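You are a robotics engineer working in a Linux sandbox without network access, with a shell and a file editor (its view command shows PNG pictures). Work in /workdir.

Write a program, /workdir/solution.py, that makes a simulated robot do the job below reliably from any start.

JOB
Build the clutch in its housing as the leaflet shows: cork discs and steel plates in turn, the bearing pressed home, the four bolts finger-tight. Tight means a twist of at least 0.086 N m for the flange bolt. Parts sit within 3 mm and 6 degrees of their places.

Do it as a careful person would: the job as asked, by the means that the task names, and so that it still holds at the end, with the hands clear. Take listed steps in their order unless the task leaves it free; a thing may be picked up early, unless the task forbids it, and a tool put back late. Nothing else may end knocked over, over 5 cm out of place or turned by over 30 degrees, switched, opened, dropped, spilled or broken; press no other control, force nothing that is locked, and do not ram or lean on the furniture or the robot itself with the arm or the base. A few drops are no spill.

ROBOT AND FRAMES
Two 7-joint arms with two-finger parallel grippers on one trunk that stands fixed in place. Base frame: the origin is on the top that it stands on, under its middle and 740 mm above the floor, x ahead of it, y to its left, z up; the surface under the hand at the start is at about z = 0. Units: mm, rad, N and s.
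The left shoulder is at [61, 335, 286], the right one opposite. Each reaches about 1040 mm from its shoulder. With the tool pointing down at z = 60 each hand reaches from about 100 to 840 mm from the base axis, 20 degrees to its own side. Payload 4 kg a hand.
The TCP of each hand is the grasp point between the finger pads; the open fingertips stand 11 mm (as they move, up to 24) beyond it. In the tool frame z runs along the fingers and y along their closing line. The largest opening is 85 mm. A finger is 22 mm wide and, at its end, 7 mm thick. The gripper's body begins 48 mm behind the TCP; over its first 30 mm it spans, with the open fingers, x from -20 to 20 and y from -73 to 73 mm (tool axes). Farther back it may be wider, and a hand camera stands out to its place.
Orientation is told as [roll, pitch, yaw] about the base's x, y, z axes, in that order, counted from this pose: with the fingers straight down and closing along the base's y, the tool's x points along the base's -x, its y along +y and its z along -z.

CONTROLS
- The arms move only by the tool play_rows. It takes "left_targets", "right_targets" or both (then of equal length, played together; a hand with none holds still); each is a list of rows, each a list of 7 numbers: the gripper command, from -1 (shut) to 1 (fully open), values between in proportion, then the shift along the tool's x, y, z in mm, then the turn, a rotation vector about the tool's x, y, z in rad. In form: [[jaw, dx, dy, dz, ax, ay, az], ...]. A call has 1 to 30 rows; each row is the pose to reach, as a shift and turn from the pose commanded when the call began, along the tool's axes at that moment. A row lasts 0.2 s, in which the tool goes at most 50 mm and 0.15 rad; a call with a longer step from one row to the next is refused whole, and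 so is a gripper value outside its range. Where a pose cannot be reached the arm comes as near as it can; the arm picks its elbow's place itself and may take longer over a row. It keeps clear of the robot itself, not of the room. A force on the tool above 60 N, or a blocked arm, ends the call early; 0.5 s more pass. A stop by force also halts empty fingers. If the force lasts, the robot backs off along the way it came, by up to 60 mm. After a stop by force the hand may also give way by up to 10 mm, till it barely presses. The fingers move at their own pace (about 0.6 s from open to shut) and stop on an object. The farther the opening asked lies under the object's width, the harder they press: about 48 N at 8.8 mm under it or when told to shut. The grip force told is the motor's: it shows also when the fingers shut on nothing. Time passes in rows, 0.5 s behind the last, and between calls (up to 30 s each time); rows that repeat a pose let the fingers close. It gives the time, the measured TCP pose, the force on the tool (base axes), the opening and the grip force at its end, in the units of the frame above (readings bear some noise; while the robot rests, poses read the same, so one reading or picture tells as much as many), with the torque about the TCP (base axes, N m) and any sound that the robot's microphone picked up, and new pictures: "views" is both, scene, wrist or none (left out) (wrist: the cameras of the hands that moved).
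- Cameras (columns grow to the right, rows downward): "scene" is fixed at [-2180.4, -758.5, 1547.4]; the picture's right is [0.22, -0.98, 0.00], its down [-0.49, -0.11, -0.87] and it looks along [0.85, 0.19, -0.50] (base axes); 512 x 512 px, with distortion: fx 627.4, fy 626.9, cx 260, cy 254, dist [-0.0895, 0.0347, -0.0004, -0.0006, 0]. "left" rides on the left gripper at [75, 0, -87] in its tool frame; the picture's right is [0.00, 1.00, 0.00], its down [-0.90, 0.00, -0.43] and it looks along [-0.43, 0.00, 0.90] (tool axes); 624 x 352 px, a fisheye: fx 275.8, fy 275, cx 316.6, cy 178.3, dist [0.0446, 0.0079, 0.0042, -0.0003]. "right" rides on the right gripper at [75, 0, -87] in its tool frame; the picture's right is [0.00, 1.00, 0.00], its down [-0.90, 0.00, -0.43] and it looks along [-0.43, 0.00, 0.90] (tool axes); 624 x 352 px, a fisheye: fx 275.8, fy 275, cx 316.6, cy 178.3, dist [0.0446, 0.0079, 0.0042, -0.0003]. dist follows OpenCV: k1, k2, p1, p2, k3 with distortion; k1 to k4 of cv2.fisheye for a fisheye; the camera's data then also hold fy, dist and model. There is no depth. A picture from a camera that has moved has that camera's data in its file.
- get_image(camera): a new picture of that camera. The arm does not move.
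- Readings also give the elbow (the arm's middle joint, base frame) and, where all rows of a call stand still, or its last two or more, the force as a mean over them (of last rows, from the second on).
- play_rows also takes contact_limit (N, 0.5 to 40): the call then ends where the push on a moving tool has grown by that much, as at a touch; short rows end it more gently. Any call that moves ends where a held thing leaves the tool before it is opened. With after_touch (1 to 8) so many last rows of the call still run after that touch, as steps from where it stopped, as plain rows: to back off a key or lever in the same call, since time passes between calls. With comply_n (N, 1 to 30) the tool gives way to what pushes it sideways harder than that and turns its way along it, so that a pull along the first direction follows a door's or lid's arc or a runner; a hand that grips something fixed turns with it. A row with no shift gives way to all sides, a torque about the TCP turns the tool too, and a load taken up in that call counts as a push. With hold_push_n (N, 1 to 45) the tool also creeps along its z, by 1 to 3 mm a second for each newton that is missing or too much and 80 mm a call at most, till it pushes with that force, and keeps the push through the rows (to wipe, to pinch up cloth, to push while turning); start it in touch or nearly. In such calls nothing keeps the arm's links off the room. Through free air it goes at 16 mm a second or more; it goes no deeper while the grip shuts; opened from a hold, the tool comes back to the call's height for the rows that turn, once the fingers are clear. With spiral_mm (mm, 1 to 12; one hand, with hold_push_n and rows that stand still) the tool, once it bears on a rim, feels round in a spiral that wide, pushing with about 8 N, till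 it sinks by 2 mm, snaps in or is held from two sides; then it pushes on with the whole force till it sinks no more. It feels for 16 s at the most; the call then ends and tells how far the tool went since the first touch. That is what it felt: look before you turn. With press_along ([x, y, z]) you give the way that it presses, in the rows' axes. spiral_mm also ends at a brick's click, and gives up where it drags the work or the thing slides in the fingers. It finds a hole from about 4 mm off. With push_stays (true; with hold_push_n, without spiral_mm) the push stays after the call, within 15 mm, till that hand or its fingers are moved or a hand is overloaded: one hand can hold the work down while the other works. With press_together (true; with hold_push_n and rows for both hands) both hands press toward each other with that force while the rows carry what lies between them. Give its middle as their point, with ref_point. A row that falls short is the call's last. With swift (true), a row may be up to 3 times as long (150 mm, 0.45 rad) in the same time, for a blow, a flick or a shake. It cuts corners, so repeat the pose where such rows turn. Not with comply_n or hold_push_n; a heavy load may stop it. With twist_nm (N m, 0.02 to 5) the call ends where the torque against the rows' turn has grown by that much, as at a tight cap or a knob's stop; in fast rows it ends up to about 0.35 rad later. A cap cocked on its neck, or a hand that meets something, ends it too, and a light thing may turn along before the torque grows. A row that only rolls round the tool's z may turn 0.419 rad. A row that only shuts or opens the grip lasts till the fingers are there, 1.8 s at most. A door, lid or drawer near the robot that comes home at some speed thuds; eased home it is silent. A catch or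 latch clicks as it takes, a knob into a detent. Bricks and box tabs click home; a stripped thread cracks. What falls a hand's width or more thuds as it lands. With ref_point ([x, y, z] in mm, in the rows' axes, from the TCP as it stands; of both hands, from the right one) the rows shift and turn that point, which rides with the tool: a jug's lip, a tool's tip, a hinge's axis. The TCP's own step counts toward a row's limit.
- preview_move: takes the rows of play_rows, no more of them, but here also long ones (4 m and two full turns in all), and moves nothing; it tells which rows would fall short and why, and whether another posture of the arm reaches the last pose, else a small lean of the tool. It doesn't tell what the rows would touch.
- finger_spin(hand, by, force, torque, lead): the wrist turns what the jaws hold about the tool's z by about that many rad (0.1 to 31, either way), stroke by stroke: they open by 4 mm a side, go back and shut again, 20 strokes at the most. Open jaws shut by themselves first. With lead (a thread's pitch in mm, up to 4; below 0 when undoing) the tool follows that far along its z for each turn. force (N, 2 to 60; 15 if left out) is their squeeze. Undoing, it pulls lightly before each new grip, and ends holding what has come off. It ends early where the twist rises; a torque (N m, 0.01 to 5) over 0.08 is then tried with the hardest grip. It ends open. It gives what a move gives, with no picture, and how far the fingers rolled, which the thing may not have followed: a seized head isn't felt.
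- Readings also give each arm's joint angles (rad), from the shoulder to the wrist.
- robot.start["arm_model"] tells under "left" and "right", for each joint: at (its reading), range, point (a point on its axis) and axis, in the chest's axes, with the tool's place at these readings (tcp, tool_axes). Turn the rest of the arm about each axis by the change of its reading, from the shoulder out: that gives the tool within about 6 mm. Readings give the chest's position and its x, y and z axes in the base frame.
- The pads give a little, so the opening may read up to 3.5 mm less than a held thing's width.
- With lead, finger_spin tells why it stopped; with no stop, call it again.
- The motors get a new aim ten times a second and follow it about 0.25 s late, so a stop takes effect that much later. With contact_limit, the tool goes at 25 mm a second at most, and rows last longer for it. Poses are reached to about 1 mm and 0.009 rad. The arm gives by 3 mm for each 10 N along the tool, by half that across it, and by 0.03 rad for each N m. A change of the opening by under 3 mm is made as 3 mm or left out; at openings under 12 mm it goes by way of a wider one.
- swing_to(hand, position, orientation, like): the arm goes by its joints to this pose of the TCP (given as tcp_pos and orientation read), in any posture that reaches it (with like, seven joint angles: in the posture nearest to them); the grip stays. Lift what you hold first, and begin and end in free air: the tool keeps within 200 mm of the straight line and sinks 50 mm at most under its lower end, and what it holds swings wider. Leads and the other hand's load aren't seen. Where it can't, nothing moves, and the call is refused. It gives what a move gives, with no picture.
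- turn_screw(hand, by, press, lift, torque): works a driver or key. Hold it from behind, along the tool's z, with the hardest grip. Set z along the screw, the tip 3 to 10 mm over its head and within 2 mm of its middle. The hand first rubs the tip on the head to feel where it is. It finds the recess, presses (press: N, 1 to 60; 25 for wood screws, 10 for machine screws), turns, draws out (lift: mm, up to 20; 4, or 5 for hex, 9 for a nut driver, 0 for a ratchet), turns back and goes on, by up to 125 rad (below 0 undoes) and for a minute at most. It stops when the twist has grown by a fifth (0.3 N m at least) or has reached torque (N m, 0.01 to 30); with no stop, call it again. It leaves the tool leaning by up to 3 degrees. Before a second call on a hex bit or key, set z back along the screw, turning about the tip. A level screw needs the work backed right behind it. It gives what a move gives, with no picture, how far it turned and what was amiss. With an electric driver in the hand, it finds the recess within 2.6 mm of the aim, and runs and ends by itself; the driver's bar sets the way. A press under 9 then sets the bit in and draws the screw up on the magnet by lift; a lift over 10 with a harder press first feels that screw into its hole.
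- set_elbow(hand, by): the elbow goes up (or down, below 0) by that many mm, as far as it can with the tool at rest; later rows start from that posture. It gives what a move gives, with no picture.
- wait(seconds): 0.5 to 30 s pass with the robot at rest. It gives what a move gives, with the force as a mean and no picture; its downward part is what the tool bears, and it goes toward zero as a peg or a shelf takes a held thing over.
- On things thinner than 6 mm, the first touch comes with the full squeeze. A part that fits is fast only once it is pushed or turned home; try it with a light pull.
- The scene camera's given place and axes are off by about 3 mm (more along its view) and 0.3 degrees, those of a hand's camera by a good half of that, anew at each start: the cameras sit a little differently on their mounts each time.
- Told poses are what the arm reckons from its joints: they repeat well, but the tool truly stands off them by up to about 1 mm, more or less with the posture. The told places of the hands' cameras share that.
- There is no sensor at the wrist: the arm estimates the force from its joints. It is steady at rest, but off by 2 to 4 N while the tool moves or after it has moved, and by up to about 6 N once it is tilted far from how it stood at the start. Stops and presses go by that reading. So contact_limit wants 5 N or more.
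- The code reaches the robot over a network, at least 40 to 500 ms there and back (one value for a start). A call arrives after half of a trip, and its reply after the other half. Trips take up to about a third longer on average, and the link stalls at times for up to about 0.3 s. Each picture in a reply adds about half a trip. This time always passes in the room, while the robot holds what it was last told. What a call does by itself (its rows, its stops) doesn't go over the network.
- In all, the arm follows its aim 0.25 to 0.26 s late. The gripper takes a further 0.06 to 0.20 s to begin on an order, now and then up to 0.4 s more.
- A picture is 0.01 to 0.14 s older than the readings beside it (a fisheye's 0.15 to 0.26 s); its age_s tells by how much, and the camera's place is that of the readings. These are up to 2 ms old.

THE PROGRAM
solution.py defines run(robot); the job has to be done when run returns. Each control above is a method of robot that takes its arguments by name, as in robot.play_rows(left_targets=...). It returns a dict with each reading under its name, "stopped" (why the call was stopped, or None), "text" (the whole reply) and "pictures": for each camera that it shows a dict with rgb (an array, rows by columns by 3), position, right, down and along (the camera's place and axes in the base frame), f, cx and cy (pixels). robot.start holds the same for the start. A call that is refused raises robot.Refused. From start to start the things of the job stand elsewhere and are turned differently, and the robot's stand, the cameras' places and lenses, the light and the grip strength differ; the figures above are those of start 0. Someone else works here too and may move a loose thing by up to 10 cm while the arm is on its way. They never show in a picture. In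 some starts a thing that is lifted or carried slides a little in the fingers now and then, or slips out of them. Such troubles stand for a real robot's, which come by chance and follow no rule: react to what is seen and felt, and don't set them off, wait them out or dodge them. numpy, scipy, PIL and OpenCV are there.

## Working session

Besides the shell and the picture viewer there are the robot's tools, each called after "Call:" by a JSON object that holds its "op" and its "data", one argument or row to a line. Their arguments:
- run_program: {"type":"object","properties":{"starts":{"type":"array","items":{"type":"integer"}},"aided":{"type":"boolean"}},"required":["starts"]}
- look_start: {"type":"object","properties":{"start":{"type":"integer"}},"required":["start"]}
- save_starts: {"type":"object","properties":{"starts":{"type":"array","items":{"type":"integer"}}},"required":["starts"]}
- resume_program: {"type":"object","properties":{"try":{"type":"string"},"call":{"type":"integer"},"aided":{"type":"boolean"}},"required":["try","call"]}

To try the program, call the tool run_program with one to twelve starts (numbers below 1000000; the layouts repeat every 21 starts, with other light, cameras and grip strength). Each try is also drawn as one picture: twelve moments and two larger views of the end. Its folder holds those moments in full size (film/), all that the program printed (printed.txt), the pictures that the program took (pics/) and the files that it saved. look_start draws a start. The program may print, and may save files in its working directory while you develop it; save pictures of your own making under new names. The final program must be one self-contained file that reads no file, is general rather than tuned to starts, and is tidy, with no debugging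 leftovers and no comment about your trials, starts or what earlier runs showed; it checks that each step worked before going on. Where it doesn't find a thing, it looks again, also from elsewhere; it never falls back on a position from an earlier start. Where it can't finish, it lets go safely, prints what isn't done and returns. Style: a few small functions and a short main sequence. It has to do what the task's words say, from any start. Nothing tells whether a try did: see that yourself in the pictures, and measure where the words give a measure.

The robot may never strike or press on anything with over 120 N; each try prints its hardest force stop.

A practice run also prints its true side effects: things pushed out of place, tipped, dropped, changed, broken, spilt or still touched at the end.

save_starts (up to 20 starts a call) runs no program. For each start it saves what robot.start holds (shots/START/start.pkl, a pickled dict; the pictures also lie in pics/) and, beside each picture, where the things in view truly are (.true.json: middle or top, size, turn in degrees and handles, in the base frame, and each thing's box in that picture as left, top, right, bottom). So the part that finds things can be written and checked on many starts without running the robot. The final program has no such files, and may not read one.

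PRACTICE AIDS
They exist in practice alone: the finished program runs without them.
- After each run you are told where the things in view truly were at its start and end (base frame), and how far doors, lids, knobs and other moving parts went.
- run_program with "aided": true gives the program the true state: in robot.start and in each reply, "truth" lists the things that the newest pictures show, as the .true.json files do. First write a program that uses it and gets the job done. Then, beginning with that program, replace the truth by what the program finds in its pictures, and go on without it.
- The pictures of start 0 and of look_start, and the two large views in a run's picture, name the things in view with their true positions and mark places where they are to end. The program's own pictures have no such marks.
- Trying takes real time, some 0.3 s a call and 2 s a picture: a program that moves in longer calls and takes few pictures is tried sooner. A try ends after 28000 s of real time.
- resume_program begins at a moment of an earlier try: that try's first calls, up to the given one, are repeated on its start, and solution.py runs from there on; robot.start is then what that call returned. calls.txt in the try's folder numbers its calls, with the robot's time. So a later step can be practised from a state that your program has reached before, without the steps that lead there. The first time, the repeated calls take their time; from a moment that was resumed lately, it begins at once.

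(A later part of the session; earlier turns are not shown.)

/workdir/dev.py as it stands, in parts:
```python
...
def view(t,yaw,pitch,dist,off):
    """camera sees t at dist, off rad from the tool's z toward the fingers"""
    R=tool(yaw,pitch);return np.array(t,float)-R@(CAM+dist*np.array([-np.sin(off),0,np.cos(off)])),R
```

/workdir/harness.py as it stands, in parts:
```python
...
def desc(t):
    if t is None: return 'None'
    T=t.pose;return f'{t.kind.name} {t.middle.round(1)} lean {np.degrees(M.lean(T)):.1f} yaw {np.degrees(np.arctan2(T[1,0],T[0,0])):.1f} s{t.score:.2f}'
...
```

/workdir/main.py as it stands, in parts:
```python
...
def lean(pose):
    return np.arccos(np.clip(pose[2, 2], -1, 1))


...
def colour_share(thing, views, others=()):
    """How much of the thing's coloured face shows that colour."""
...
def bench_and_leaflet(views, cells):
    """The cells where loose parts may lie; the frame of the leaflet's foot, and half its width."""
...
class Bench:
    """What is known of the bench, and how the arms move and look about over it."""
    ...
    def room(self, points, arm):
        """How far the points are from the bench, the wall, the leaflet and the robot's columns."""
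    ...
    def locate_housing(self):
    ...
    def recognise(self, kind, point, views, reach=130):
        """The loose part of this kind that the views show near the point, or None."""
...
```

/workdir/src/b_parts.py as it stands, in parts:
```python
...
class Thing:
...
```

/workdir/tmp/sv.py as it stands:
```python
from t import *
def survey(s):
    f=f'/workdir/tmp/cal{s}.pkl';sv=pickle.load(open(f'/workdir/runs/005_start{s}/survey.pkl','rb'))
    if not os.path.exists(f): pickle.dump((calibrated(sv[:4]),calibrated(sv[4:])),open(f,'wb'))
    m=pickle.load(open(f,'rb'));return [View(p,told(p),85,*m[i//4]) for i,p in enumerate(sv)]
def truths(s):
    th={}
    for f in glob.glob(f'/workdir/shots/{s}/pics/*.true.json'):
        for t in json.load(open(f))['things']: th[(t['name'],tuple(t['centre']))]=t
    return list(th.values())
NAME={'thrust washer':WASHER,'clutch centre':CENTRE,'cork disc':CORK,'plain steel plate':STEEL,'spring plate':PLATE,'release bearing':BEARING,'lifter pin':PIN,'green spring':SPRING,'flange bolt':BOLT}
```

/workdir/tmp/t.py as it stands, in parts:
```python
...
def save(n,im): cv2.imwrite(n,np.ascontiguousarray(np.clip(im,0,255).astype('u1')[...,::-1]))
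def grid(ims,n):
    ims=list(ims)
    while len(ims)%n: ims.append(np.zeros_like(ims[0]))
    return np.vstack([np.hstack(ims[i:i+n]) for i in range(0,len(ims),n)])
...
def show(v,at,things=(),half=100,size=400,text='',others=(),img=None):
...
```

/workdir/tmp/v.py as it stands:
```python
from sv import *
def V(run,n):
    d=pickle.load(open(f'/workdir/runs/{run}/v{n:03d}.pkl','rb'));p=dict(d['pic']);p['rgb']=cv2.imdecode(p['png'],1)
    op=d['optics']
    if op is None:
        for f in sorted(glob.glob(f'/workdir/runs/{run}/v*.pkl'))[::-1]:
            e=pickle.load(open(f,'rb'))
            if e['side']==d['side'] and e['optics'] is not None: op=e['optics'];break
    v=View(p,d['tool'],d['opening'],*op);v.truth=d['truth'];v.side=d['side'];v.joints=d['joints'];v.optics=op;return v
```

Call:
{"op": "run_program", "data": {
  "starts": [0,1,3,4,5,7,9,11,14,16,17,18],
  "aided": true
}}

```text
start 0: the program ran to its end; ended at 254 s after 159 calls; force stops 0; side effects: none; picture: runs/017_start0/film.png
truly, at the start (base frame, mm): thrust washer middle [368.0, 175.0, 18.0], turned -90.0 degrees; clutch centre middle [370.0, -248.0, 27.0], turned -97.0 degrees; cork disc middle [196.0, -85.0, 14.0], turned -78.0 degrees; plain steel plate middle [205.0, -411.0, 13.0], turned -82.0 degrees; cork disc middle [196.0, 65.0, 14.0], turned -60.0 degrees; plain steel plate middle [207.0, -561.0, 13.0], turned -68.0 degrees; cork disc middle [346.0, -85.0, 14.0], turned -42.0 degrees; plain steel plate middle [355.0, -409.0, 13.0], turned -54.0 degrees; cork disc middle [346.0, 65.0, 14.0], turned -24.0 degrees; spring plate middle [93.0, -513.0, 9.0], turned -134.0 degrees; lifter pin middle [198.0, -561.0, 7.0], turned 105.0 degrees; green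 spring middle [287.0, 243.0, 12.0], turned 49.0 degrees; green spring middle [245.0, 239.0, 12.0], turned 136.0 degrees; green spring middle [81.0, -45.0, 12.0], turned -151.0 degrees; green spring middle [-10.0, 204.0, 12.0], turned -14.0 degrees; release bearing middle [433.0, -705.0, 5.0], turned -156.0 degrees
truly, at the end (base frame, mm): thrust washer middle [368.0, 175.0, 18.0], turned -90.0 degrees; cork disc middle [196.0, -85.0, 14.0], turned -78.0 degrees; plain steel plate middle [205.0, -411.0, 13.0], turned -82.0 degrees; cork disc middle [196.0, 65.0, 14.0], turned -60.0 degrees; plain steel plate middle [207.0, -561.0, 13.0], turned -68.0 degrees; cork disc middle [346.0, -85.0, 14.0], turned -42.0 degrees; plain steel plate middle [355.0, -409.0, 13.0], turned -54.0 degrees; cork disc middle [346.0, 65.0, 14.0], turned -24.0 degrees; spring plate middle [93.0, -513.0, 9.0], turned -134.0 degrees; green spring middle [287.0, 243.0, 12.0], turned 49.0 degrees; green spring middle [245.0, 239.0, 12.0], turned 136.0 degrees; green spring middle [81.0, -45.0, 12.0], turned -151.0 degrees; green spring middle [-10.0, 204.0, 12.0], turned -14.0 degrees; peg board middle [274.0, 175.0, 8.0], turned 180.0 degrees; disc rest middle [271.0, -12.0, 6.0], turned -90.0 degrees; blue ringed silver gear middle [236.0, 890.0, 6.0], turned 163.0 degrees

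start 1: the program ran to its end; ended at 200 s after 150 calls; force stops 0; side effects: none; picture: runs/017_start1/film.png
truly, at the start (base frame, mm): thrust washer middle [418.0, 425.0, 18.0], turned -90.0 degrees; clutch centre middle [435.0, -23.0, 27.0], turned -90.0 degrees; cork disc middle [246.0, 165.0, 14.0], turned -78.0 degrees; plain steel plate middle [244.0, -168.0, 13.0], turned -83.0 degrees; cork disc middle [246.0, 315.0, 14.0], turned -60.0 degrees; plain steel plate middle [243.0, -318.0, 13.0], turned -69.0 degrees; cork disc middle [396.0, 165.0, 14.0], turned -42.0 degrees; plain steel plate middle [394.0, -169.0, 13.0], turned -55.0 degrees; cork disc middle [396.0, 315.0, 14.0], turned -24.0 degrees; spring plate middle [137.0, -152.0, 9.0], turned 92.0 degrees; lifter pin middle [252.0, -182.0, 7.0], turned 44.0 degrees; green spring middle [212.0, 513.0, 12.0], turned 142.0 degrees; green spring middle [501.0, 287.0, 12.0], turned 88.0 degrees; green spring middle [585.0, 388.0, 12.0], turned -111.0 degrees; green spring middle [351.0, 496.0, 12.0], turned -172.0 degrees; release bearing middle [540.0, -216.0, 5.0], turned 41.0 degrees
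truly, at the end (base frame, mm): thrust washer middle [418.0, 425.0, 18.0], turned -90.0 degrees; clutch centre middle [435.0, -23.0, 27.0], turned -90.0 degrees; cork disc middle [246.0, 165.0, 14.0], turned -78.0 degrees; plain steel plate middle [244.0, -168.0, 13.0], turned -83.0 degrees; cork disc middle [246.0, 315.0, 14.0], turned -60.0 degrees; plain steel plate middle [243.0, -318.0, 13.0], turned -69.0 degrees; cork disc middle [396.0, 165.0, 14.0], turned -42.0 degrees; plain steel plate middle [394.0, -169.0, 13.0], turned -55.0 degrees; cork disc middle [396.0, 315.0, 14.0], turned -24.0 degrees; spring plate middle [137.0, -152.0, 9.0], turned 92.0 degrees; lifter pin middle [252.0, -182.0, 7.0], turned 44.0 degrees; green spring middle [212.0, 513.0, 12.0], turned 142.0 degrees; green spring middle [501.0, 287.0, 12.0], turned 88.0 degrees; green spring middle [585.0, 388.0, 12.0], turned -111.0 degrees; green spring middle [351.0, 496.0, 12.0], turned -172.0 degrees; release bearing middle [540.0, -216.0, 5.0], turned 41.0 degrees

start 3: the program ran to its end; ended at 288 s after 165 calls; force stops 0; side effects: none; picture: runs/017_start3/film.png
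truly, at the start (base frame, mm): thrust washer middle [414.0, 427.0, 18.0], turned -90.0 degrees; clutch centre middle [448.0, -17.0, 27.0], turned -90.0 degrees; cork disc middle [246.0, 165.0, 14.0], turned -78.0 degrees; plain steel plate middle [236.0, -169.0, 13.0], turned -84.0 degrees; cork disc middle [246.0, 315.0, 14.0], turned -60.0 degrees; plain steel plate middle [234.0, -319.0, 13.0], turned -70.0 degrees; cork disc middle [396.0, 165.0, 14.0], turned -42.0 degrees; plain steel plate middle [385.0, -171.0, 13.0], turned -56.0 degrees; cork disc middle [396.0, 315.0, 14.0], turned -24.0 degrees; spring plate middle [463.0, -220.0, 17.0], turned -130.0 degrees; lifter pin middle [484.0, -508.0, 9.0], turned -150.0 degrees; green spring middle [117.0, 111.0, 12.0], turned -18.0 degrees; green spring middle [581.0, 436.0, 12.0], turned -27.0 degrees; green spring middle [117.0, 457.0, 12.0], turned 115.0 degrees; green spring middle [509.0, 278.0, 12.0], turned 162.0 degrees; release bearing middle [472.0, -350.0, 5.0], turned 41.0 degrees
truly, at the end (base frame, mm): thrust washer middle [414.0, 427.0, 18.0], turned -90.0 degrees; clutch centre middle [448.0, -17.0, 27.0], turned -90.0 degrees; cork disc middle [246.0, 165.0, 14.0], turned -78.0 degrees; plain steel plate middle [236.0, -169.0, 13.0], turned -84.0 degrees; cork disc middle [246.0, 315.0, 14.0], turned -60.0 degrees; plain steel plate middle [234.0, -319.0, 13.0], turned -70.0 degrees; cork disc middle [396.0, 165.0, 14.0], turned -42.0 degrees; plain steel plate middle [385.0, -171.0, 13.0], turned -56.0 degrees; cork disc middle [396.0, 315.0, 14.0], turned -24.0 degrees; spring plate middle [463.0, -220.0, 17.0], turned -130.0 degrees; lifter pin middle [484.0, -508.0, 9.0], turned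 -150.0 degrees; green spring middle [117.0, 111.0, 12.0], turned -18.0 degrees; green spring middle [581.0, 436.0, 12.0], turned -27.0 degrees; green spring middle [117.0, 457.0, 12.0], turned 115.0 degrees; green spring middle [509.0, 278.0, 12.0], turned 162.0 degrees; release bearing middle [472.0, -350.0, 5.0], turned 41.0 degrees

start 4: the program ran to its end; ended at 280 s after 159 calls; force stops 0; side effects: none; picture: runs/017_start4/film.png
truly, at the start (base frame, mm): thrust washer middle [418.0, 525.0, 18.0], turned -90.0 degrees; clutch centre middle [453.0, 90.0, 27.0], turned -77.0 degrees; cork disc middle [246.0, 265.0, 14.0], turned -78.0 degrees; plain steel plate middle [246.0, -65.0, 13.0], turned -83.0 degrees; cork disc middle [246.0, 415.0, 14.0], turned -60.0 degrees; plain steel plate middle [246.0, -215.0, 13.0], turned -69.0 degrees; cork disc middle [396.0, 265.0, 14.0], turned -42.0 degrees; plain steel plate middle [396.0, -65.0, 13.0], turned -55.0 degrees; cork disc middle [396.0, 415.0, 14.0], turned -24.0 degrees; spring plate middle [397.0, -87.0, 23.0], turned 100.0 degrees; lifter pin middle [291.0, -422.0, 9.0], turned 14.0 degrees; green spring middle [520.0, 584.0, 12.0], turned -69.0 degrees; green spring middle [370.0, 626.0, 12.0], turned 30.0 degrees; green spring middle [82.0, 427.0, 12.0], turned 32.0 degrees; green spring middle [127.0, 405.0, 12.0], turned 150.0 degrees; release bearing middle [496.0, -199.0, 5.0], turned 145.0 degrees
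truly, at the end (base frame, mm): thrust washer middle [418.0, 525.0, 18.0], turned -90.0 degrees; clutch centre middle [453.0, 90.0, 27.0], turned -77.0 degrees; cork disc middle [246.0, 265.0, 14.0], turned -78.0 degrees; plain steel plate middle [246.0, -65.0, 13.0], turned -83.0 degrees; cork disc middle [246.0, 415.0, 14.0], turned -60.0 degrees; plain steel plate middle [246.0, -215.0, 13.0], turned -69.0 degrees; cork disc middle [396.0, 265.0, 14.0], turned -42.0 degrees; plain steel plate middle [396.0, -65.0, 13.0], turned -55.0 degrees; cork disc middle [396.0, 415.0, 14.0], turned -24.0 degrees; spring plate middle [397.0, -87.0, 23.0], turned 100.0 degrees; green spring middle [520.0, 584.0, 12.0], turned -69.0 degrees; green spring middle [370.0, 626.0, 12.0], turned 30.0 degrees; green spring middle [82.0, 427.0, 12.0], turned 32.0 degrees; green spring middle [127.0, 405.0, 12.0], turned 150.0 degrees; flange bolt middle [171.0, -416.0, 10.0], turned -5.0 degrees; flange bolt middle [577.0, -290.0, 10.0], turned 72.0 degrees

start 5: the program ran to its end; ended at 232 s after 154 calls; force stops 0; side effects: none; picture: runs/017_start5/film.png
truly, at the start (base frame, mm): thrust washer middle [390.0, 541.0, 18.0], turned -96.0 degrees; clutch centre middle [468.0, 86.0, 27.0], turned 84.0 degrees; cork disc middle [246.0, 265.0, 14.0], turned -78.0 degrees; plain steel plate middle [246.0, -65.0, 13.0], turned -83.0 degrees; cork disc middle [246.0, 415.0, 14.0], turned -60.0 degrees; plain steel plate middle [246.0, -215.0, 13.0], turned -69.0 degrees; cork disc middle [396.0, 265.0, 14.0], turned -42.0 degrees; plain steel plate middle [396.0, -65.0, 13.0], turned -55.0 degrees; cork disc middle [396.0, 415.0, 14.0], turned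 -24.0 degrees; spring plate middle [374.0, -76.0, 23.0], turned -108.0 degrees; lifter pin middle [274.0, -101.0, 23.0], turned -53.0 degrees; green spring middle [295.0, 555.0, 20.0], turned -174.0 degrees; green spring middle [126.0, 558.0, 12.0], turned 1.0 degrees; green spring middle [535.0, 361.0, 12.0], turned -102.0 degrees; green spring middle [203.0, 656.0, 12.0], turned -152.0 degrees; release bearing middle [514.0, -264.0, 5.0], turned -163.0 degrees
truly, at the end (base frame, mm): thrust washer middle [390.0, 541.0, 18.0], turned -96.0 degrees; clutch centre middle [468.0, 86.0, 27.0], turned 84.0 degrees; cork disc middle [246.0, 265.0, 14.0], turned -78.0 degrees; plain steel plate middle [246.0, -65.0, 13.0], turned -83.0 degrees; cork disc middle [246.0, 415.0, 14.0], turned -60.0 degrees; plain steel plate middle [246.0, -215.0, 13.0], turned -69.0 degrees; cork disc middle [396.0, 265.0, 14.0], turned -42.0 degrees; cork disc middle [396.0, 415.0, 14.0], turned -24.0 degrees; spring plate middle [374.0, -76.0, 23.0], turned -108.0 degrees; lifter pin middle [274.0, -101.0, 23.0], turned -53.0 degrees; green spring middle [295.0, 555.0, 20.0], turned -174.0 degrees; green spring middle [126.0, 558.0, 12.0], turned 1.0 degrees; green spring middle [203.0, 656.0, 12.0], turned -152.0 degrees; release bearing middle [514.0, -264.0, 5.0], turned -163.0 degrees; flange bolt middle [205.0, -425.0, 10.0], turned -171.0 degrees; flange bolt middle [486.0, -317.0, 10.0], turned -98.0 degrees

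start 7: the program ran to its end; ended at 258 s after 158 calls; force stops 0; side effects: none; picture: runs/017_start7/film.png
truly, at the start (base frame, mm): thrust washer middle [418.0, 125.0, 18.0], turned -90.0 degrees; clutch centre middle [440.0, -311.0, 27.0], turned -90.0 degrees; cork disc middle [246.0, -135.0, 14.0], turned -78.0 degrees; plain steel plate middle [246.0, -465.0, 13.0], turned -83.0 degrees; cork disc middle [246.0, 15.0, 14.0], turned -60.0 degrees; plain steel plate middle [246.0, -615.0, 13.0], turned -69.0 degrees; cork disc middle [396.0, -135.0, 14.0], turned -42.0 degrees; plain steel plate middle [396.0, -465.0, 13.0], turned -55.0 degrees; cork disc middle [396.0, 15.0, 14.0], turned -24.0 degrees; spring plate middle [280.0, -472.0, 23.0], turned -143.0 degrees; lifter pin middle [391.0, -374.0, 9.0], turned -107.0 degrees; green spring middle [161.0, 218.0, 12.0], turned -55.0 degrees; green spring middle [506.0, 131.0, 12.0], turned -113.0 degrees; green spring middle [88.0, -47.0, 12.0], turned 37.0 degrees; green spring middle [548.0, 32.0, 12.0], turned 149.0 degrees; release bearing middle [73.0, -687.0, 5.0], turned -55.0 degrees
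truly, at the end (base frame, mm): clutch centre middle [440.0, -311.0, 27.0], turned -90.0 degrees; cork disc middle [246.0, -135.0, 14.0], turned -78.0 degrees; plain steel plate middle [246.0, -465.0, 13.0], turned -83.0 degrees; cork disc middle [246.0, 15.0, 14.0], turned -60.0 degrees; plain steel plate middle [246.0, -615.0, 13.0], turned -69.0 degrees; cork disc middle [396.0, -135.0, 14.0], turned -42.0 degrees; plain steel plate middle [396.0, -465.0, 13.0], turned -55.0 degrees; cork disc middle [396.0, 15.0, 14.0], turned -24.0 degrees; spring plate middle [280.0, -472.0, 23.0], turned -143.0 degrees; green spring middle [161.0, 218.0, 12.0], turned -55.0 degrees; green spring middle [88.0, -47.0, 12.0], turned 37.0 degrees; release bearing middle [73.0, -687.0, 5.0], turned -55.0 degrees; flange bolt middle [128.0, -800.0, 10.0], turned -18.0 degrees; flange bolt middle [98.0, -410.0, 10.0], turned -136.0 degrees; flange bolt middle [351.0, -843.0, 10.0], turned -119.0 degrees; peg board middle [324.0, 125.0, 8.0], turned 180.0 degrees

start 9: the program ran to its end; ended at 249 s after 157 calls; force stops 0; side effects: none; picture: runs/017_start9/film.png
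truly, at the start (base frame, mm): thrust washer middle [400.0, 149.0, 18.0], turned -87.0 degrees; clutch centre middle [427.0, -314.0, 27.0], turned -72.0 degrees; cork disc middle [246.0, -135.0, 14.0], turned -78.0 degrees; plain steel plate middle [253.0, -466.0, 13.0], turned -86.0 degrees; cork disc middle [246.0, 15.0, 14.0], turned -60.0 degrees; plain steel plate middle [245.0, -615.0, 13.0], turned -72.0 degrees; cork disc middle [396.0, -135.0, 14.0], turned -42.0 degrees; plain steel plate middle [403.0, -474.0, 13.0], turned -58.0 degrees; cork disc middle [396.0, 15.0, 14.0], turned -24.0 degrees; spring plate middle [277.0, -482.0, 23.0], turned 133.0 degrees; lifter pin middle [312.0, -753.0, 9.0], turned 81.0 degrees; green spring middle [532.0, 96.0, 12.0], turned -144.0 degrees; green spring middle [173.0, 229.0, 12.0], turned -126.0 degrees; green spring middle [535.0, 16.0, 12.0], turned -75.0 degrees; green spring middle [62.0, 93.0, 12.0], turned 10.0 degrees; release bearing middle [490.0, -588.0, 5.0], turned -70.0 degrees
truly, at the end (base frame, mm): thrust washer middle [400.0, 149.0, 18.0], turned -87.0 degrees; clutch centre middle [427.0, -314.0, 27.0], turned -72.0 degrees; cork disc middle [246.0, -135.0, 14.0], turned -78.0 degrees; plain steel plate middle [253.0, -466.0, 13.0], turned -86.0 degrees; cork disc middle [246.0, 15.0, 14.0], turned -60.0 degrees; plain steel plate middle [245.0, -615.0, 13.0], turned -72.0 degrees; cork disc middle [396.0, -135.0, 14.0], turned -42.0 degrees; plain steel plate middle [403.0, -474.0, 13.0], turned -58.0 degrees; cork disc middle [396.0, 15.0, 14.0], turned -24.0 degrees; spring plate middle [277.0, -482.0, 23.0], turned 133.0 degrees; lifter pin middle [312.0, -753.0, 9.0], turned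 81.0 degrees; green spring middle [532.0, 96.0, 12.0], turned -144.0 degrees; green spring middle [173.0, 229.0, 12.0], turned -126.0 degrees; green spring middle [535.0, 16.0, 12.0], turned -75.0 degrees; green spring middle [62.0, 93.0, 12.0], turned 10.0 degrees; release bearing middle [490.0, -588.0, 5.0], turned -70.0 degrees

start 11: the program ran to its end; ended at 330 s after 161 calls; force stops 0; side effects: none; picture: runs/017_start11/film.png
truly, at the start (base frame, mm): thrust washer middle [442.0, 341.0, 18.0], turned -91.0 degrees; clutch centre middle [434.0, -95.0, 27.0], turned -91.0 degrees; cork disc middle [246.0, 65.0, 14.0], turned -78.0 degrees; plain steel plate middle [248.0, -262.0, 13.0], turned -79.0 degrees; cork disc middle [246.0, 215.0, 14.0], turned -60.0 degrees; plain steel plate middle [259.0, -413.0, 13.0], turned -65.0 degrees; cork disc middle [396.0, 65.0, 14.0], turned -42.0 degrees; plain steel plate middle [400.0, -252.0, 13.0], turned -49.0 degrees; cork disc middle [396.0, 215.0, 14.0], turned -24.0 degrees; spring plate middle [346.0, -311.0, 20.0], turned 120.0 degrees; lifter pin middle [466.0, -289.0, 9.0], turned 66.0 degrees; green spring middle [113.0, 416.0, 12.0], turned 107.0 degrees; green spring middle [236.0, 410.0, 12.0], turned -77.0 degrees; green spring middle [-1.0, 224.0, 12.0], turned -161.0 degrees; green spring middle [503.0, 357.0, 8.0], turned -91.0 degrees; release bearing middle [356.0, -603.0, 5.0], turned -179.0 degrees
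truly, at the end (base frame, mm): thrust washer middle [442.0, 341.0, 18.0], turned -91.0 degrees; clutch centre middle [434.0, -95.0, 27.0], turned -91.0 degrees; cork disc middle [246.0, 65.0, 14.0], turned -78.0 degrees; plain steel plate middle [248.0, -262.0, 13.0], turned -79.0 degrees; cork disc middle [246.0, 215.0, 14.0], turned -60.0 degrees; plain steel plate middle [259.0, -413.0, 13.0], turned -65.0 degrees; cork disc middle [396.0, 65.0, 14.0], turned -42.0 degrees; plain steel plate middle [400.0, -252.0, 13.0], turned -49.0 degrees; cork disc middle [396.0, 215.0, 14.0], turned -24.0 degrees; spring plate middle [346.0, -311.0, 20.0], turned 120.0 degrees; lifter pin middle [466.0, -289.0, 9.0], turned 66.0 degrees; green spring middle [113.0, 416.0, 12.0], turned 107.0 degrees; green spring middle [236.0, 410.0, 12.0], turned -77.0 degrees; green spring middle [-1.0, 224.0, 12.0], turned -161.0 degrees; green spring middle [503.0, 357.0, 8.0], turned -91.0 degrees; release bearing middle [356.0, -603.0, 5.0], turned -179.0 degrees

start 14: the program ran to its end; ended at 214 s after 152 calls; force stops 0; side effects: none; picture: runs/017_start14/film.png
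truly, at the start (base frame, mm): thrust washer middle [418.0, 125.0, 18.0], turned -90.0 degrees; clutch centre middle [467.0, -311.0, 27.0], turned -86.0 degrees; cork disc middle [246.0, -135.0, 14.0], turned -78.0 degrees; plain steel plate middle [246.0, -465.0, 13.0], turned -83.0 degrees; cork disc middle [246.0, 15.0, 14.0], turned -60.0 degrees; plain steel plate middle [246.0, -615.0, 13.0], turned -69.0 degrees; cork disc middle [396.0, -135.0, 14.0], turned -42.0 degrees; plain steel plate middle [396.0, -465.0, 13.0], turned -55.0 degrees; cork disc middle [396.0, 15.0, 14.0], turned -24.0 degrees; spring plate middle [169.0, -501.0, 17.0], turned 128.0 degrees; lifter pin middle [479.0, -413.0, 9.0], turned 155.0 degrees; green spring middle [53.0, -67.0, 12.0], turned 0.0 degrees; green spring middle [530.0, 30.0, 12.0], turned -45.0 degrees; green spring middle [269.0, 208.0, 12.0], turned 137.0 degrees; release bearing middle [269.0, -827.0, 5.0], turned -44.0 degrees; flange bolt middle [439.0, -778.0, 10.0], turned -13.0 degrees
truly, at the end (base frame, mm): thrust washer middle [418.0, 125.0, 18.0], turned -90.0 degrees; clutch centre middle [467.0, -311.0, 27.0], turned -86.0 degrees; cork disc middle [246.0, -135.0, 14.0], turned -78.0 degrees; plain steel plate middle [246.0, -465.0, 13.0], turned -83.0 degrees; cork disc middle [246.0, 15.0, 14.0], turned -60.0 degrees; plain steel plate middle [246.0, -615.0, 13.0], turned -69.0 degrees; cork disc middle [396.0, -135.0, 14.0], turned -42.0 degrees; plain steel plate middle [396.0, -465.0, 13.0], turned -55.0 degrees; cork disc middle [396.0, 15.0, 14.0], turned -24.0 degrees; spring plate middle [169.0, -501.0, 17.0], turned 128.0 degrees; lifter pin middle [479.0, -413.0, 9.0], turned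 155.0 degrees; green spring middle [53.0, -67.0, 12.0], turned 0.0 degrees; green spring middle [269.0, 208.0, 12.0], turned 137.0 degrees; green spring middle [31.0, 98.0, 12.0], turned 15.0 degrees; peg board middle [324.0, 125.0, 8.0], turned 180.0 degrees; disc rest middle [321.0, -62.0, 6.0], turned -90.0 degrees

start 16: the program ran to its end; ended at 217 s after 154 calls; force stops 0; side effects: none; picture: runs/017_start16/film.png
truly, at the start (base frame, mm): thrust washer middle [418.0, 325.0, 18.0], turned -90.0 degrees; clutch centre middle [428.0, -109.0, 27.0], turned -72.0 degrees; cork disc middle [246.0, 65.0, 14.0], turned -78.0 degrees; plain steel plate middle [266.0, -265.0, 13.0], turned -84.0 degrees; cork disc middle [246.0, 215.0, 14.0], turned -60.0 degrees; plain steel plate middle [264.0, -415.0, 13.0], turned -70.0 degrees; cork disc middle [396.0, 65.0, 14.0], turned -42.0 degrees; plain steel plate middle [416.0, -268.0, 13.0], turned -56.0 degrees; cork disc middle [396.0, 215.0, 14.0], turned -24.0 degrees; spring plate middle [283.0, -322.0, 23.0], turned -167.0 degrees; lifter pin middle [443.0, -325.0, 21.0], turned 152.0 degrees; green spring middle [627.0, 204.0, 12.0], turned -153.0 degrees; green spring middle [283.0, 381.0, 12.0], turned 88.0 degrees; green spring middle [515.0, 314.0, 12.0], turned -146.0 degrees; green spring middle [275.0, 334.0, 20.0], turned 162.0 degrees; release bearing middle [466.0, -587.0, 5.0], turned -11.0 degrees
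truly, at the end (base frame, mm): thrust washer middle [418.0, 325.0, 18.0], turned -90.0 degrees; clutch centre middle [428.0, -109.0, 27.0], turned -72.0 degrees; cork disc middle [246.0, 65.0, 14.0], turned -78.0 degrees; plain steel plate middle [266.0, -265.0, 13.0], turned -84.0 degrees; cork disc middle [246.0, 215.0, 14.0], turned -60.0 degrees; plain steel plate middle [264.0, -415.0, 13.0], turned -70.0 degrees; cork disc middle [396.0, 65.0, 14.0], turned -42.0 degrees; plain steel plate middle [416.0, -268.0, 13.0], turned -56.0 degrees; cork disc middle [396.0, 215.0, 14.0], turned -24.0 degrees; spring plate middle [283.0, -322.0, 23.0], turned -167.0 degrees; green spring middle [627.0, 204.0, 12.0], turned -153.0 degrees; green spring middle [283.0, 381.0, 12.0], turned 88.0 degrees; green spring middle [515.0, 314.0, 12.0], turned -146.0 degrees; green spring middle [275.0, 334.0, 20.0], turned 162.0 degrees; release bearing middle [466.0, -587.0, 5.0], turned -11.0 degrees; flange bolt middle [313.0, -620.0, 10.0], turned 115.0 degrees

start 17: the program ran to its end; ended at 268 s after 158 calls; force stops 0; side effects: none; picture: runs/017_start17/film.png
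truly, at the start (base frame, mm): thrust washer middle [418.0, 425.0, 18.0], turned -90.0 degrees; clutch centre middle [438.0, 8.0, 27.0], turned -88.0 degrees; cork disc middle [246.0, 165.0, 14.0], turned -78.0 degrees; plain steel plate middle [276.0, -159.0, 13.0], turned -83.0 degrees; cork disc middle [246.0, 315.0, 14.0], turned -60.0 degrees; plain steel plate middle [276.0, -309.0, 13.0], turned -69.0 degrees; cork disc middle [396.0, 165.0, 14.0], turned -42.0 degrees; plain steel plate middle [426.0, -159.0, 13.0], turned -55.0 degrees; cork disc middle [396.0, 315.0, 14.0], turned -24.0 degrees; spring plate middle [242.0, -129.0, 22.0], turned 29.0 degrees; lifter pin middle [527.0, -207.0, 9.0], turned -147.0 degrees; green spring middle [65.0, 439.0, 12.0], turned 84.0 degrees; green spring middle [170.0, 525.0, 12.0], turned -136.0 degrees; green spring middle [339.0, 527.0, 12.0], turned -137.0 degrees; green spring middle [548.0, 282.0, 12.0], turned -123.0 degrees; release bearing middle [527.0, -108.0, 5.0], turned 178.0 degrees
truly, at the end (base frame, mm): thrust washer middle [418.0, 425.0, 18.0], turned -90.0 degrees; clutch centre middle [438.0, 8.0, 27.0], turned -88.0 degrees; cork disc middle [246.0, 165.0, 14.0], turned -78.0 degrees; plain steel plate middle [276.0, -159.0, 13.0], turned -83.0 degrees; cork disc middle [246.0, 315.0, 14.0], turned -60.0 degrees; plain steel plate middle [276.0, -309.0, 13.0], turned -69.0 degrees; cork disc middle [396.0, 165.0, 14.0], turned -42.0 degrees; plain steel plate middle [426.0, -159.0, 13.0], turned -55.0 degrees; cork disc middle [396.0, 315.0, 14.0], turned -24.0 degrees; spring plate middle [242.0, -129.0, 22.0], turned 29.0 degrees; green spring middle [65.0, 439.0, 12.0], turned 84.0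 degrees; green spring middle [170.0, 525.0, 12.0], turned -136.0 degrees; green spring middle [339.0, 527.0, 12.0], turned -137.0 degrees; flange bolt middle [355.0, -532.0, 10.0], turned -146.0 degrees; flange bolt middle [601.0, -441.0, 10.0], turned -30.0 degrees; peg board middle [324.0, 425.0, 8.0], turned 180.0 degrees

start 18: the program ran to its end; ended at 288 s after 158 calls; force stops 0; side effects: none; picture: runs/017_start18/film.png
truly, at the start (base frame, mm): thrust washer middle [424.0, 278.0, 18.0], turned -93.0 degrees; clutch centre middle [391.0, -152.0, 27.0], turned 174.0 degrees; cork disc middle [196.0, 15.0, 14.0], turned -78.0 degrees; plain steel plate middle [196.0, -315.0, 13.0], turned -83.0 degrees; cork disc middle [196.0, 165.0, 14.0], turned -60.0 degrees; plain steel plate middle [196.0, -465.0, 13.0], turned -69.0 degrees; cork disc middle [346.0, 15.0, 14.0], turned -42.0 degrees; plain steel plate middle [345.0, -315.0, 13.0], turned -55.0 degrees; cork disc middle [346.0, 165.0, 14.0], turned -24.0 degrees; spring plate middle [419.0, -336.0, 18.0], turned -134.0 degrees; lifter pin middle [496.0, -546.0, 9.0], turned -89.0 degrees; green spring middle [383.0, 382.0, 12.0], turned -162.0 degrees; green spring middle [227.0, 413.0, 12.0], turned -95.0 degrees; green spring middle [7.0, 124.0, 12.0], turned -90.0 degrees; green spring middle [199.0, 354.0, 12.0], turned 117.0 degrees; release bearing middle [93.0, -409.0, 5.0], turned -4.0 degrees
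truly, at the end (base frame, mm): thrust washer middle [424.0, 278.0, 18.0], turned -93.0 degrees; clutch centre middle [391.0, -152.0, 27.0], turned 174.0 degrees; cork disc middle [196.0, 15.0, 14.0], turned -78.0 degrees; plain steel plate middle [196.0, -315.0, 13.0], turned -83.0 degrees; cork disc middle [196.0, 165.0, 14.0], turned -60.0 degrees; cork disc middle [346.0, 15.0, 14.0], turned -42.0 degrees; plain steel plate middle [345.0, -315.0, 13.0], turned -55.0 degrees; cork disc middle [346.0, 165.0, 14.0], turned -24.0 degrees; spring plate middle [419.0, -336.0, 18.0], turned -134.0 degrees; green spring middle [383.0, 382.0, 12.0], turned -162.0 degrees; green spring middle [227.0, 413.0, 12.0], turned -95.0 degrees; green spring middle [7.0, 124.0, 12.0], turned -90.0 degrees; green spring middle [199.0, 354.0, 12.0], turned 117.0 degrees; flange bolt middle [93.0, -236.0, 10.0], turned -116.0 degrees; peg board middle [329.0, 283.0, 8.0], turned 177.0 degrees; disc rest middle [271.0, 88.0, 6.0], turned -90.0 degrees
```

```bash
cd /workdir; for d in runs/017_*; do echo $d $(grep -c . $d/log.txt) $(grep housing $d/log.txt | cut -c1-70); grep -E "TROUBLE|!|Error" $d/log.txt | cut -c1-220; done
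```

```text
runs/017_start0 19 [88] housing [ 226.3 -250.5 34.1] lean 0.0 yaw 90.0 s0.67
runs/017_start1 19 [78] housing [275.8 0.6 34.3] lean 0.0 yaw -0.4 s0.72
runs/017_start11 19 [85] housing [276.4 -99.4 34.4] lean 0.0 yaw 0.0 s0.73
runs/017_start14 19 [89] housing [ 276.1 -299.8 34.3] lean 0.0 yaw 89.3 s0.79
runs/017_start16 19 [77] housing [ 276.1 -100.1 34.2] lean 0.0 yaw 89.6 s0.82
runs/017_start17 19 [82] housing [275.9 -0.2 34. ] lean 0.0 yaw 0.2 s0.67
runs/017_start18 19 [80] housing [ 226.3 -149.9 34.2] lean 0.0 yaw 0.1 s0.73
runs/017_start3 19 [80] housing [275.8 -0.2 33.6] lean 0.0 yaw 89.4 s0.76
runs/017_start4 19 [82] housing [276. 101.1 34.2] lean 0.0 yaw 90.2 s0.74
runs/017_start5 19 [79] housing [275.4 100.5 34.2] lean 0.0 yaw -0.7 s0.79
runs/017_start7 19 [92] housing [ 275.3 -300.5 34.3] lean 0.0 yaw 0.6 s0.53
runs/017_start9 19 [88] housing [ 275.4 -299.7 33.9] lean 0.0 yaw 0.2 s0.64
```

```bash
cd /workdir
cd tmp; cat >> v.py <<'E'
RUNS=['016_start20']+[f'017_start{s}' for s in (0,1,3,4,5,7,9,11,14,16,17,18)]
KIND={k.name:k for k in NAME.values()}
class NoRobot:
    start=pickle.load(open('/workdir/shots/0/start.pkl','rb'))
def world(R):
    b=Bench(NoRobot());b.views=[V(R,i) for i in range(1,13)];f=f'/workdir/tmp/w_{R}.pkl'
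    if not os.path.exists(f):
        top,l,h=bench_and_leaflet(b.views,CELLS);b.leaflet,b.leaflet_half=l,h;top&=b.room(CELLS.reshape(-1,3)+30*UP,b.arms[0]).reshape(top.shape)>0
        b.top=top;b.look_at=lambda p:[V(R,13),V(R,14)];H=b.locate_housing();pickle.dump((top,l,h,H.pose),open(f,'wb'))
    b.top,b.leaflet,b.leaflet_half,H=pickle.load(open(f,'rb'));b.housing=Thing(HOUSING,H)
    looks,tr=pickle.load(open(f'/workdir/runs/{R}/looks.pkl','rb'));return b,looks,tr
def nearest_true(tr,kind,p):
    c=[t for t in tr if NAME.get(t['name']) is kind and gap(t['centre'],p)<25]
    return min(c,key=lambda t:gap(t['centre'],p)) if c else None
E
cat > ev.py <<'E'
from v import *
from multiprocessing import Pool
only=sys.argv[1].split(',') if len(sys.argv)>1 and sys.argv[1] else None
def one(R):
    b,looks,tr=world(R);out=[]
    for name,p,ns in looks:
        k=KIND[name]
        if only and not any(o==name.split()[-1] or o==name for o in only): continue
        vs=[V(R,n) for n in ns];t0=time.process_time();t=b.recognise(k,np.array(p,float),vs,40);T=nearest_true(tr,k,p)
        if t is None: out.append((name,R,ns,None,T,p));continue
        out.append((name,R,ns,(t.pose,t.score,colour_share(t,vs,b.things),time.process_time()-t0),T,p))
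    return out
if __name__=='__main__':
    res=sum(Pool(2).map(one,RUNS),[]);pickle.dump(res,open('ev.pkl' if not only else 'ev1.pkl','wb'))
    for name,k in KIND.items():
        rs=[r for r in res if r[0]==name];E=[]
        if not rs: continue
        for _,R,ns,m,T,p in rs:
            if m is None: print('   MISS',name,R,ns,p,T and T['tilt']);continue
            t=Thing(k,m[0],m[1])
            if T is None: print('   no truth',R,ns,desc(t));continue
            e=t.middle-T['centre'];tl=np.degrees(lean(t.pose));dt=min(abs(tl-T['tilt']),abs(180-tl-T['tilt'])) if k is SPRING else abs(tl-T['tilt'])
            E.append([*abs(e),dt,m[1],m[2],m[3]])
            if abs(e).max()>1.9 or dt>4: print('   OFF',R,ns,desc(t),T['centre'],T['tilt'])
        E=np.array(E);print(name,len(E),'of',len(rs),'mean',E.mean(0),'min',E.min(0)[4:6])
E
timeout 570 python ev.py
```

```text
   OFF 017_start3 [43, 44] thrust washer [414.1 427.2  16.1] lean 3.0 yaw -90.7 s0.89 [414.0, 427.0, 18.0] 0
thrust washer 13 of 13 mean [0.46 0.4  0.97 1.54 0.9  1.   0.51] min [0.84 1.  ]
clutch centre 13 of 13 mean [0.35 0.41 0.02 0.02 0.81 0.63 4.32] min [0.71 0.53]
   OFF 017_start17 [37, 38] cork disc [246.4 164.8  12. ] lean 2.0 yaw 11.7 s0.71 [246.0, 165.0, 14.0] 0
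cork disc 13 of 13 mean [0.45 0.37 0.61 0.16 0.76 0.82 1.39] min [0.52 0.77]
   MISS steel plate 017_start4 [33, 34] [396. -65.  13.] 0
   MISS steel plate 017_start5 [31, 32] [396. -65.  13.] 0
   OFF 017_start17 [27, 28] steel plate [ 274.5 -160.9   13. ] lean 0.0 yaw 6.6 s0.54 [276.0, -159.0, 13.0] 0
steel plate 37 of 39 mean [0.56 0.48 0.06 0.17 0.8  0.99 1.11] min [0.48 0.96]
   OFF 017_start4 [29, 30] spring plate [397.1 -88.3  21. ] lean 0.0 yaw 9.8 s0.73 [397.0, -87.0, 23.0] 0
   OFF 017_start9 [27, 28] spring plate [ 276.6 -482.2   21. ] lean 0.0 yaw 43.2 s0.77 [277.0, -482.0, 23.0] 0
spring plate 13 of 13 mean [0.48 0.56 0.46 0.21 0.85 0.79 2.69] min [0.69 0.77]
   OFF 016_start20 [23, 24] bearing [ 497.4 -587.3    8.1] lean 0.0 yaw 50.2 s0.59 [497.0, -588.0, 5.0] 0
   OFF 017_start1 [23, 24] bearing [ 540.  -215.9    7.4] lean 0.0 yaw 152.0 s0.61 [540.0, -216.0, 5.0] 0
   OFF 017_start3 [25, 26] bearing [ 470.9 -351.     5.1] lean 10.1 yaw 22.6 s0.84 [472.0, -350.0, 5.0] 0
   OFF 017_start4 [25, 26] bearing [ 496.  -200.     1.3] lean 0.0 yaw -23.2 s0.75 [496.0, -199.0, 5.0] 0
   OFF 017_start5 [21, 22] bearing [ 515.  -264.6    3.3] lean 10.4 yaw 153.2 s0.93 [514.0, -264.0, 5.0] 0
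   OFF 017_start11 [15, 16] bearing [ 357.2 -603.8    5. ] lean 9.2 yaw 109.7 s0.79 [356.0, -603.0, 5.0] 0
   OFF 017_start14 [15, 16] bearing [ 267.1 -826.     6.1] lean 10.0 yaw -4.2 s0.75 [269.0, -827.0, 5.0] 0
   OFF 017_start17 [33, 34] bearing [ 526.9 -110.2    4.5] lean 0.0 yaw 15.0 s0.72 [527.0, -108.0, 5.0] 0
bearing 13 of 13 mean [0.77 0.69 1.16 3.05 0.74 0.74 0.49] min [0.59 0.58]
   OFF 016_start20 [17, 18] lifter pin [ 169.6 -712.7   16.4] lean 180.0 yaw 16.4 s0.97 [169.0, -713.0, 9.0] 0
   OFF 017_start5 [25, 26] lifter pin [ 275.3 -101.7   23.5] lean 11.0 yaw 167.3 s0.82 [274.0, -101.0, 23.0] 0
   OFF 017_start11 [29, 30] lifter pin [ 466.6 -288.8   16. ] lean 180.0 yaw 13.3 s0.79 [466.0, -289.0, 9.0] 0
   OFF 017_start14 [33, 34] lifter pin [ 478.6 -412.6   15.9] lean 180.0 yaw -127.9 s1.00 [479.0, -413.0, 9.0] 0
   OFF 017_start16 [27, 28] lifter pin [ 443.7 -325.7   28.3] lean 180.0 yaw -97.7 s0.77 [443.0, -325.0, 21.0] 0
   OFF 017_start17 [25, 26] lifter pin [ 526.5 -208.7   16.2] lean 180.0 yaw 14.0 s0.97 [527.0, -207.0, 9.0] 0
   OFF 017_start18 [21, 22] lifter pin [ 496.4 -546.    16.8] lean 180.0 yaw 56.9 s0.97 [496.0, -546.0, 9.0] 0
lifter pin 13 of 13 mean [ 0.5   0.5   3.6  84.    0.9   0.87  1.82] min [0.77 0.83]
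   OFF 016_start20 [39, 40] spring [520.6  42.2   6.9] lean 7.4 yaw 3.9 s0.79 [521.0, 43.0, 12.0] 0
   OFF 016_start20 [45, 46] spring [119.2 256.3   9.7] lean 0.0 yaw -25.0 s0.75 [120.0, 256.0, 12.0] 0
   OFF 016_start20 [47, 48] spring [365.4 337.   12.3] lean 12.1 yaw -152.9 s0.63 [368.0, 338.0, 12.0] 0
   MISS spring 017_start0 [39, 40] [ 81. -45.  12.] 0
   OFF 017_start0 [43, 44] spring [-10.2 204.6   9.4] lean 0.0 yaw -40.9 s0.61 [-10.0, 204.0, 12.0] 0
   OFF 017_start0 [45, 46] spring [244.6 239.3   7.2] lean 0.0 yaw 87.0 s0.79 [245.0, 239.0, 12.0] 0
   OFF 017_start1 [39, 40] spring [501.  286.8   5. ] lean 0.0 yaw -29.6 s0.61 [501.0, 287.0, 12.0] 0
   OFF 017_start1 [41, 42] spring [585.3 388.1  16. ] lean 0.0 yaw 45.7 s0.65 [585.0, 388.0, 12.0] 0
   OFF 017_start1 [45, 46] spring [350.3 495.4   7.5] lean 0.0 yaw 28.1 s0.62 [351.0, 496.0, 12.0] 0
   OFF 017_start1 [47, 48] spring [212.4 511.6   7.3] lean 6.6 yaw 52.2 s0.73 [212.0, 513.0, 12.0] 0
   OFF 017_start3 [37, 38] spring [118.3 112.4  13.3] lean 11.1 yaw 38.9 s0.71 [117.0, 111.0, 12.0] 0
   OFF 017_start3 [41, 42] spring [509.6 277.4   5.8] lean 0.0 yaw 77.5 s0.74 [509.0, 278.0, 12.0] 0
   OFF 017_start3 [45, 46] spring [580.  434.4  13.7] lean 13.1 yaw -109.6 s0.73 [581.0, 436.0, 12.0] 0
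   OFF 017_start3 [47, 48] spring [116.7 456.7  10.8] lean 6.8 yaw 57.8 s0.71 [117.0, 457.0, 12.0] 0
   OFF 017_start4 [39, 40] spring [125.9 405.9   9.4] lean 0.0 yaw 36.5 s0.73 [127.0, 405.0, 12.0] 0
   OFF 017_start4 [47, 48] spring [370.  624.1   5.3] lean 0.0 yaw 125.2 s0.60 [370.0, 626.0, 12.0] 0
   OFF 017_start5 [43, 44] spring [296.  555.4  15.9] lean 0.0 yaw 86.8 s0.73 [295.0, 555.0, 20.0] 0
   OFF 017_start5 [47, 48] spring [204.  657.    6.3] lean 0.0 yaw -91.2 s0.69 [203.0, 656.0, 12.0] 0
   OFF 017_start7 [41, 42] spring [547.1  31.8   8.6] lean 0.0 yaw 16.3 s0.86 [548.0, 32.0, 12.0] 0
   OFF 017_start7 [47, 48] spring [160.3 217.6   9.5] lean 0.0 yaw 56.3 s0.72 [161.0, 218.0, 12.0] 0
   OFF 017_start9 [41, 42] spring [62.9 94.5 11.2] lean 9.6 yaw 25.2 s0.58 [62.0, 93.0, 12.0] 0
   OFF 017_start9 [43, 44] spring [532.1  96.5  15.1] lean 0.0 yaw 22.9 s0.69 [532.0, 96.0, 12.0] 0
   OFF 017_start9 [47, 48] spring [171.9 229.4   9.7] lean 0.0 yaw 57.7 s0.73 [173.0, 229.0, 12.0] 0
   OFF 017_start11 [43, 44] spring [503.3 357.8   6.5] lean 14.6 yaw 62.2 s0.57 [503.0, 357.0, 8.0] 90
   OFF 017_start11 [45, 46] spring [236.4 410.7   5.3] lean 0.0 yaw -17.9 s0.65 [236.0, 410.0, 12.0] 0
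   OFF 017_start14 [39, 40] spring [ 53.  -68.5   1.1] lean 0.0 yaw 124.8 s0.62 [53.0, -67.0, 12.0] 0
   OFF 017_start14 [41, 42] spring [529.   30.2   8.6] lean 0.0 yaw 36.5 s0.79 [530.0, 30.0, 12.0] 0
   OFF 017_start14 [43, 44] spring [30.7 98.   4.2] lean 0.0 yaw 119.7 s0.61 [31.0, 98.0, 12.0] 0
   OFF 017_start16 [39, 40] spring [626.8 203.7   3.5] lean 0.0 yaw -26.8 s0.62 [627.0, 204.0, 12.0] 0
   OFF 017_start16 [47, 48] spring [282.3 380.6   0.3] lean 13.2 yaw 5.8 s0.66 [283.0, 381.0, 12.0] 0
   OFF 017_start17 [39, 40] spring [548.1 282.5   5.9] lean 7.6 yaw -44.9 s0.76 [548.0, 282.0, 12.0] 0
   OFF 017_start17 [43, 44] spring [ 64.8 439.3   5.3] lean 6.7 yaw 20.6 s0.70 [65.0, 439.0, 12.0] 0
   OFF 017_start17 [47, 48] spring [338.7 525.5   6.2] lean 0.0 yaw 78.5 s0.71 [339.0, 527.0, 12.0] 0
   OFF 017_start18 [43, 44] spring [199.7 354.3   3.9] lean 12.4 yaw -140.0 s0.76 [199.0, 354.0, 12.0] 0
   OFF 017_start18 [45, 46] spring [382.4 382.4   9.9] lean 0.0 yaw 35.1 s0.88 [383.0, 382.0, 12.0] 0
   OFF 017_start18 [47, 48] spring [228.1 413.7   4. ] lean 10.2 yaw -147.7 s0.73 [227.0, 413.0, 12.0] 0
spring 51 of 52 mean [0.58 0.64 3.32 3.77 0.71 0.77 0.95] min [0.57 0.71]
   OFF 017_start0 [17, 18] flange bolt [ 300.4 -729.6    4.2] lean 40.0 yaw 149.0 s0.74 [302.0, -730.0, 10.0] 107
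   no truth 017_start1 [19, 20] flange bolt [ 602.4 -339.9   10.2] lean 106.4 yaw -94.7 s0.77
   no truth 017_start3 [15, 16] flange bolt [ 199.5 -530.6   10.2] lean 106.4 yaw -168.9 s0.73
   no truth 017_start3 [21, 22] flange bolt [ 543.5 -429.    10.2] lean 106.4 yaw 12.5 s0.60
   no truth 017_start3 [23, 24] flange bolt [ 107.6 -403.5   10.2] lean 106.4 yaw 43.6 s0.73
   no truth 017_start9 [17, 18] flange bolt [ 388.5 -792.6   10.2] lean 106.4 yaw 137.0 s0.65
   no truth 017_start9 [21, 22] flange bolt [ 556.2 -693.4   10.2] lean 106.4 yaw -43.7 s0.58
   no truth 017_start9 [33, 34] flange bolt [  81.7 -409.5    7.8] lean 106.4 yaw -175.2 s0.74
   no truth 017_start16 [19, 20] flange bolt [  44.  -595.8   10.2] lean 106.4 yaw -147.5 s0.71
   OFF 017_start17 [23, 24] flange bolt [   1.9 -217.9   10.2] lean 106.4 yaw 126.4 s0.78 [4.0, -217.0, 10.0] 107
   OFF 017_start18 [19, 20] flange bolt [ 214.5 -636.4   10.2] lean 106.4 yaw -84.9 s0.58 [215.0, -637.0, 10.0] 112
flange bolt 44 of 52 mean [0.54 0.4  0.49 2.26 0.72 0.84 2.14] min [0.58 0.79]
```

```bash
cd /workdir/tmp; cat > c.py <<'E'
from v import *
res=pickle.load(open('ev.pkl','rb'));ims=[]
sel=[r for r in res if r[0]=='lifter pin']+[r for r in res if r[0]=='bearing'][::3]+[r for r in res if r[0]=='spring'][::9]+[r for r in res if r[0]=='flange bolt'][::6]
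for name,R,ns,m,T,p in sel[:32]:
    v=V(R,ns[0]);c=T['centre'] if T else p
    ims+=[show(v,c,[],28,160,text=f"{R[9:]} t{T and T['tilt']} z{c[2]}",img=255*(v.rgb/255)**.7),show(v,c,[],28,160,img=PAL[v.colours])]
save('a.png',grid(ims,8))
E
python c.py
```

```text
(no output)
```

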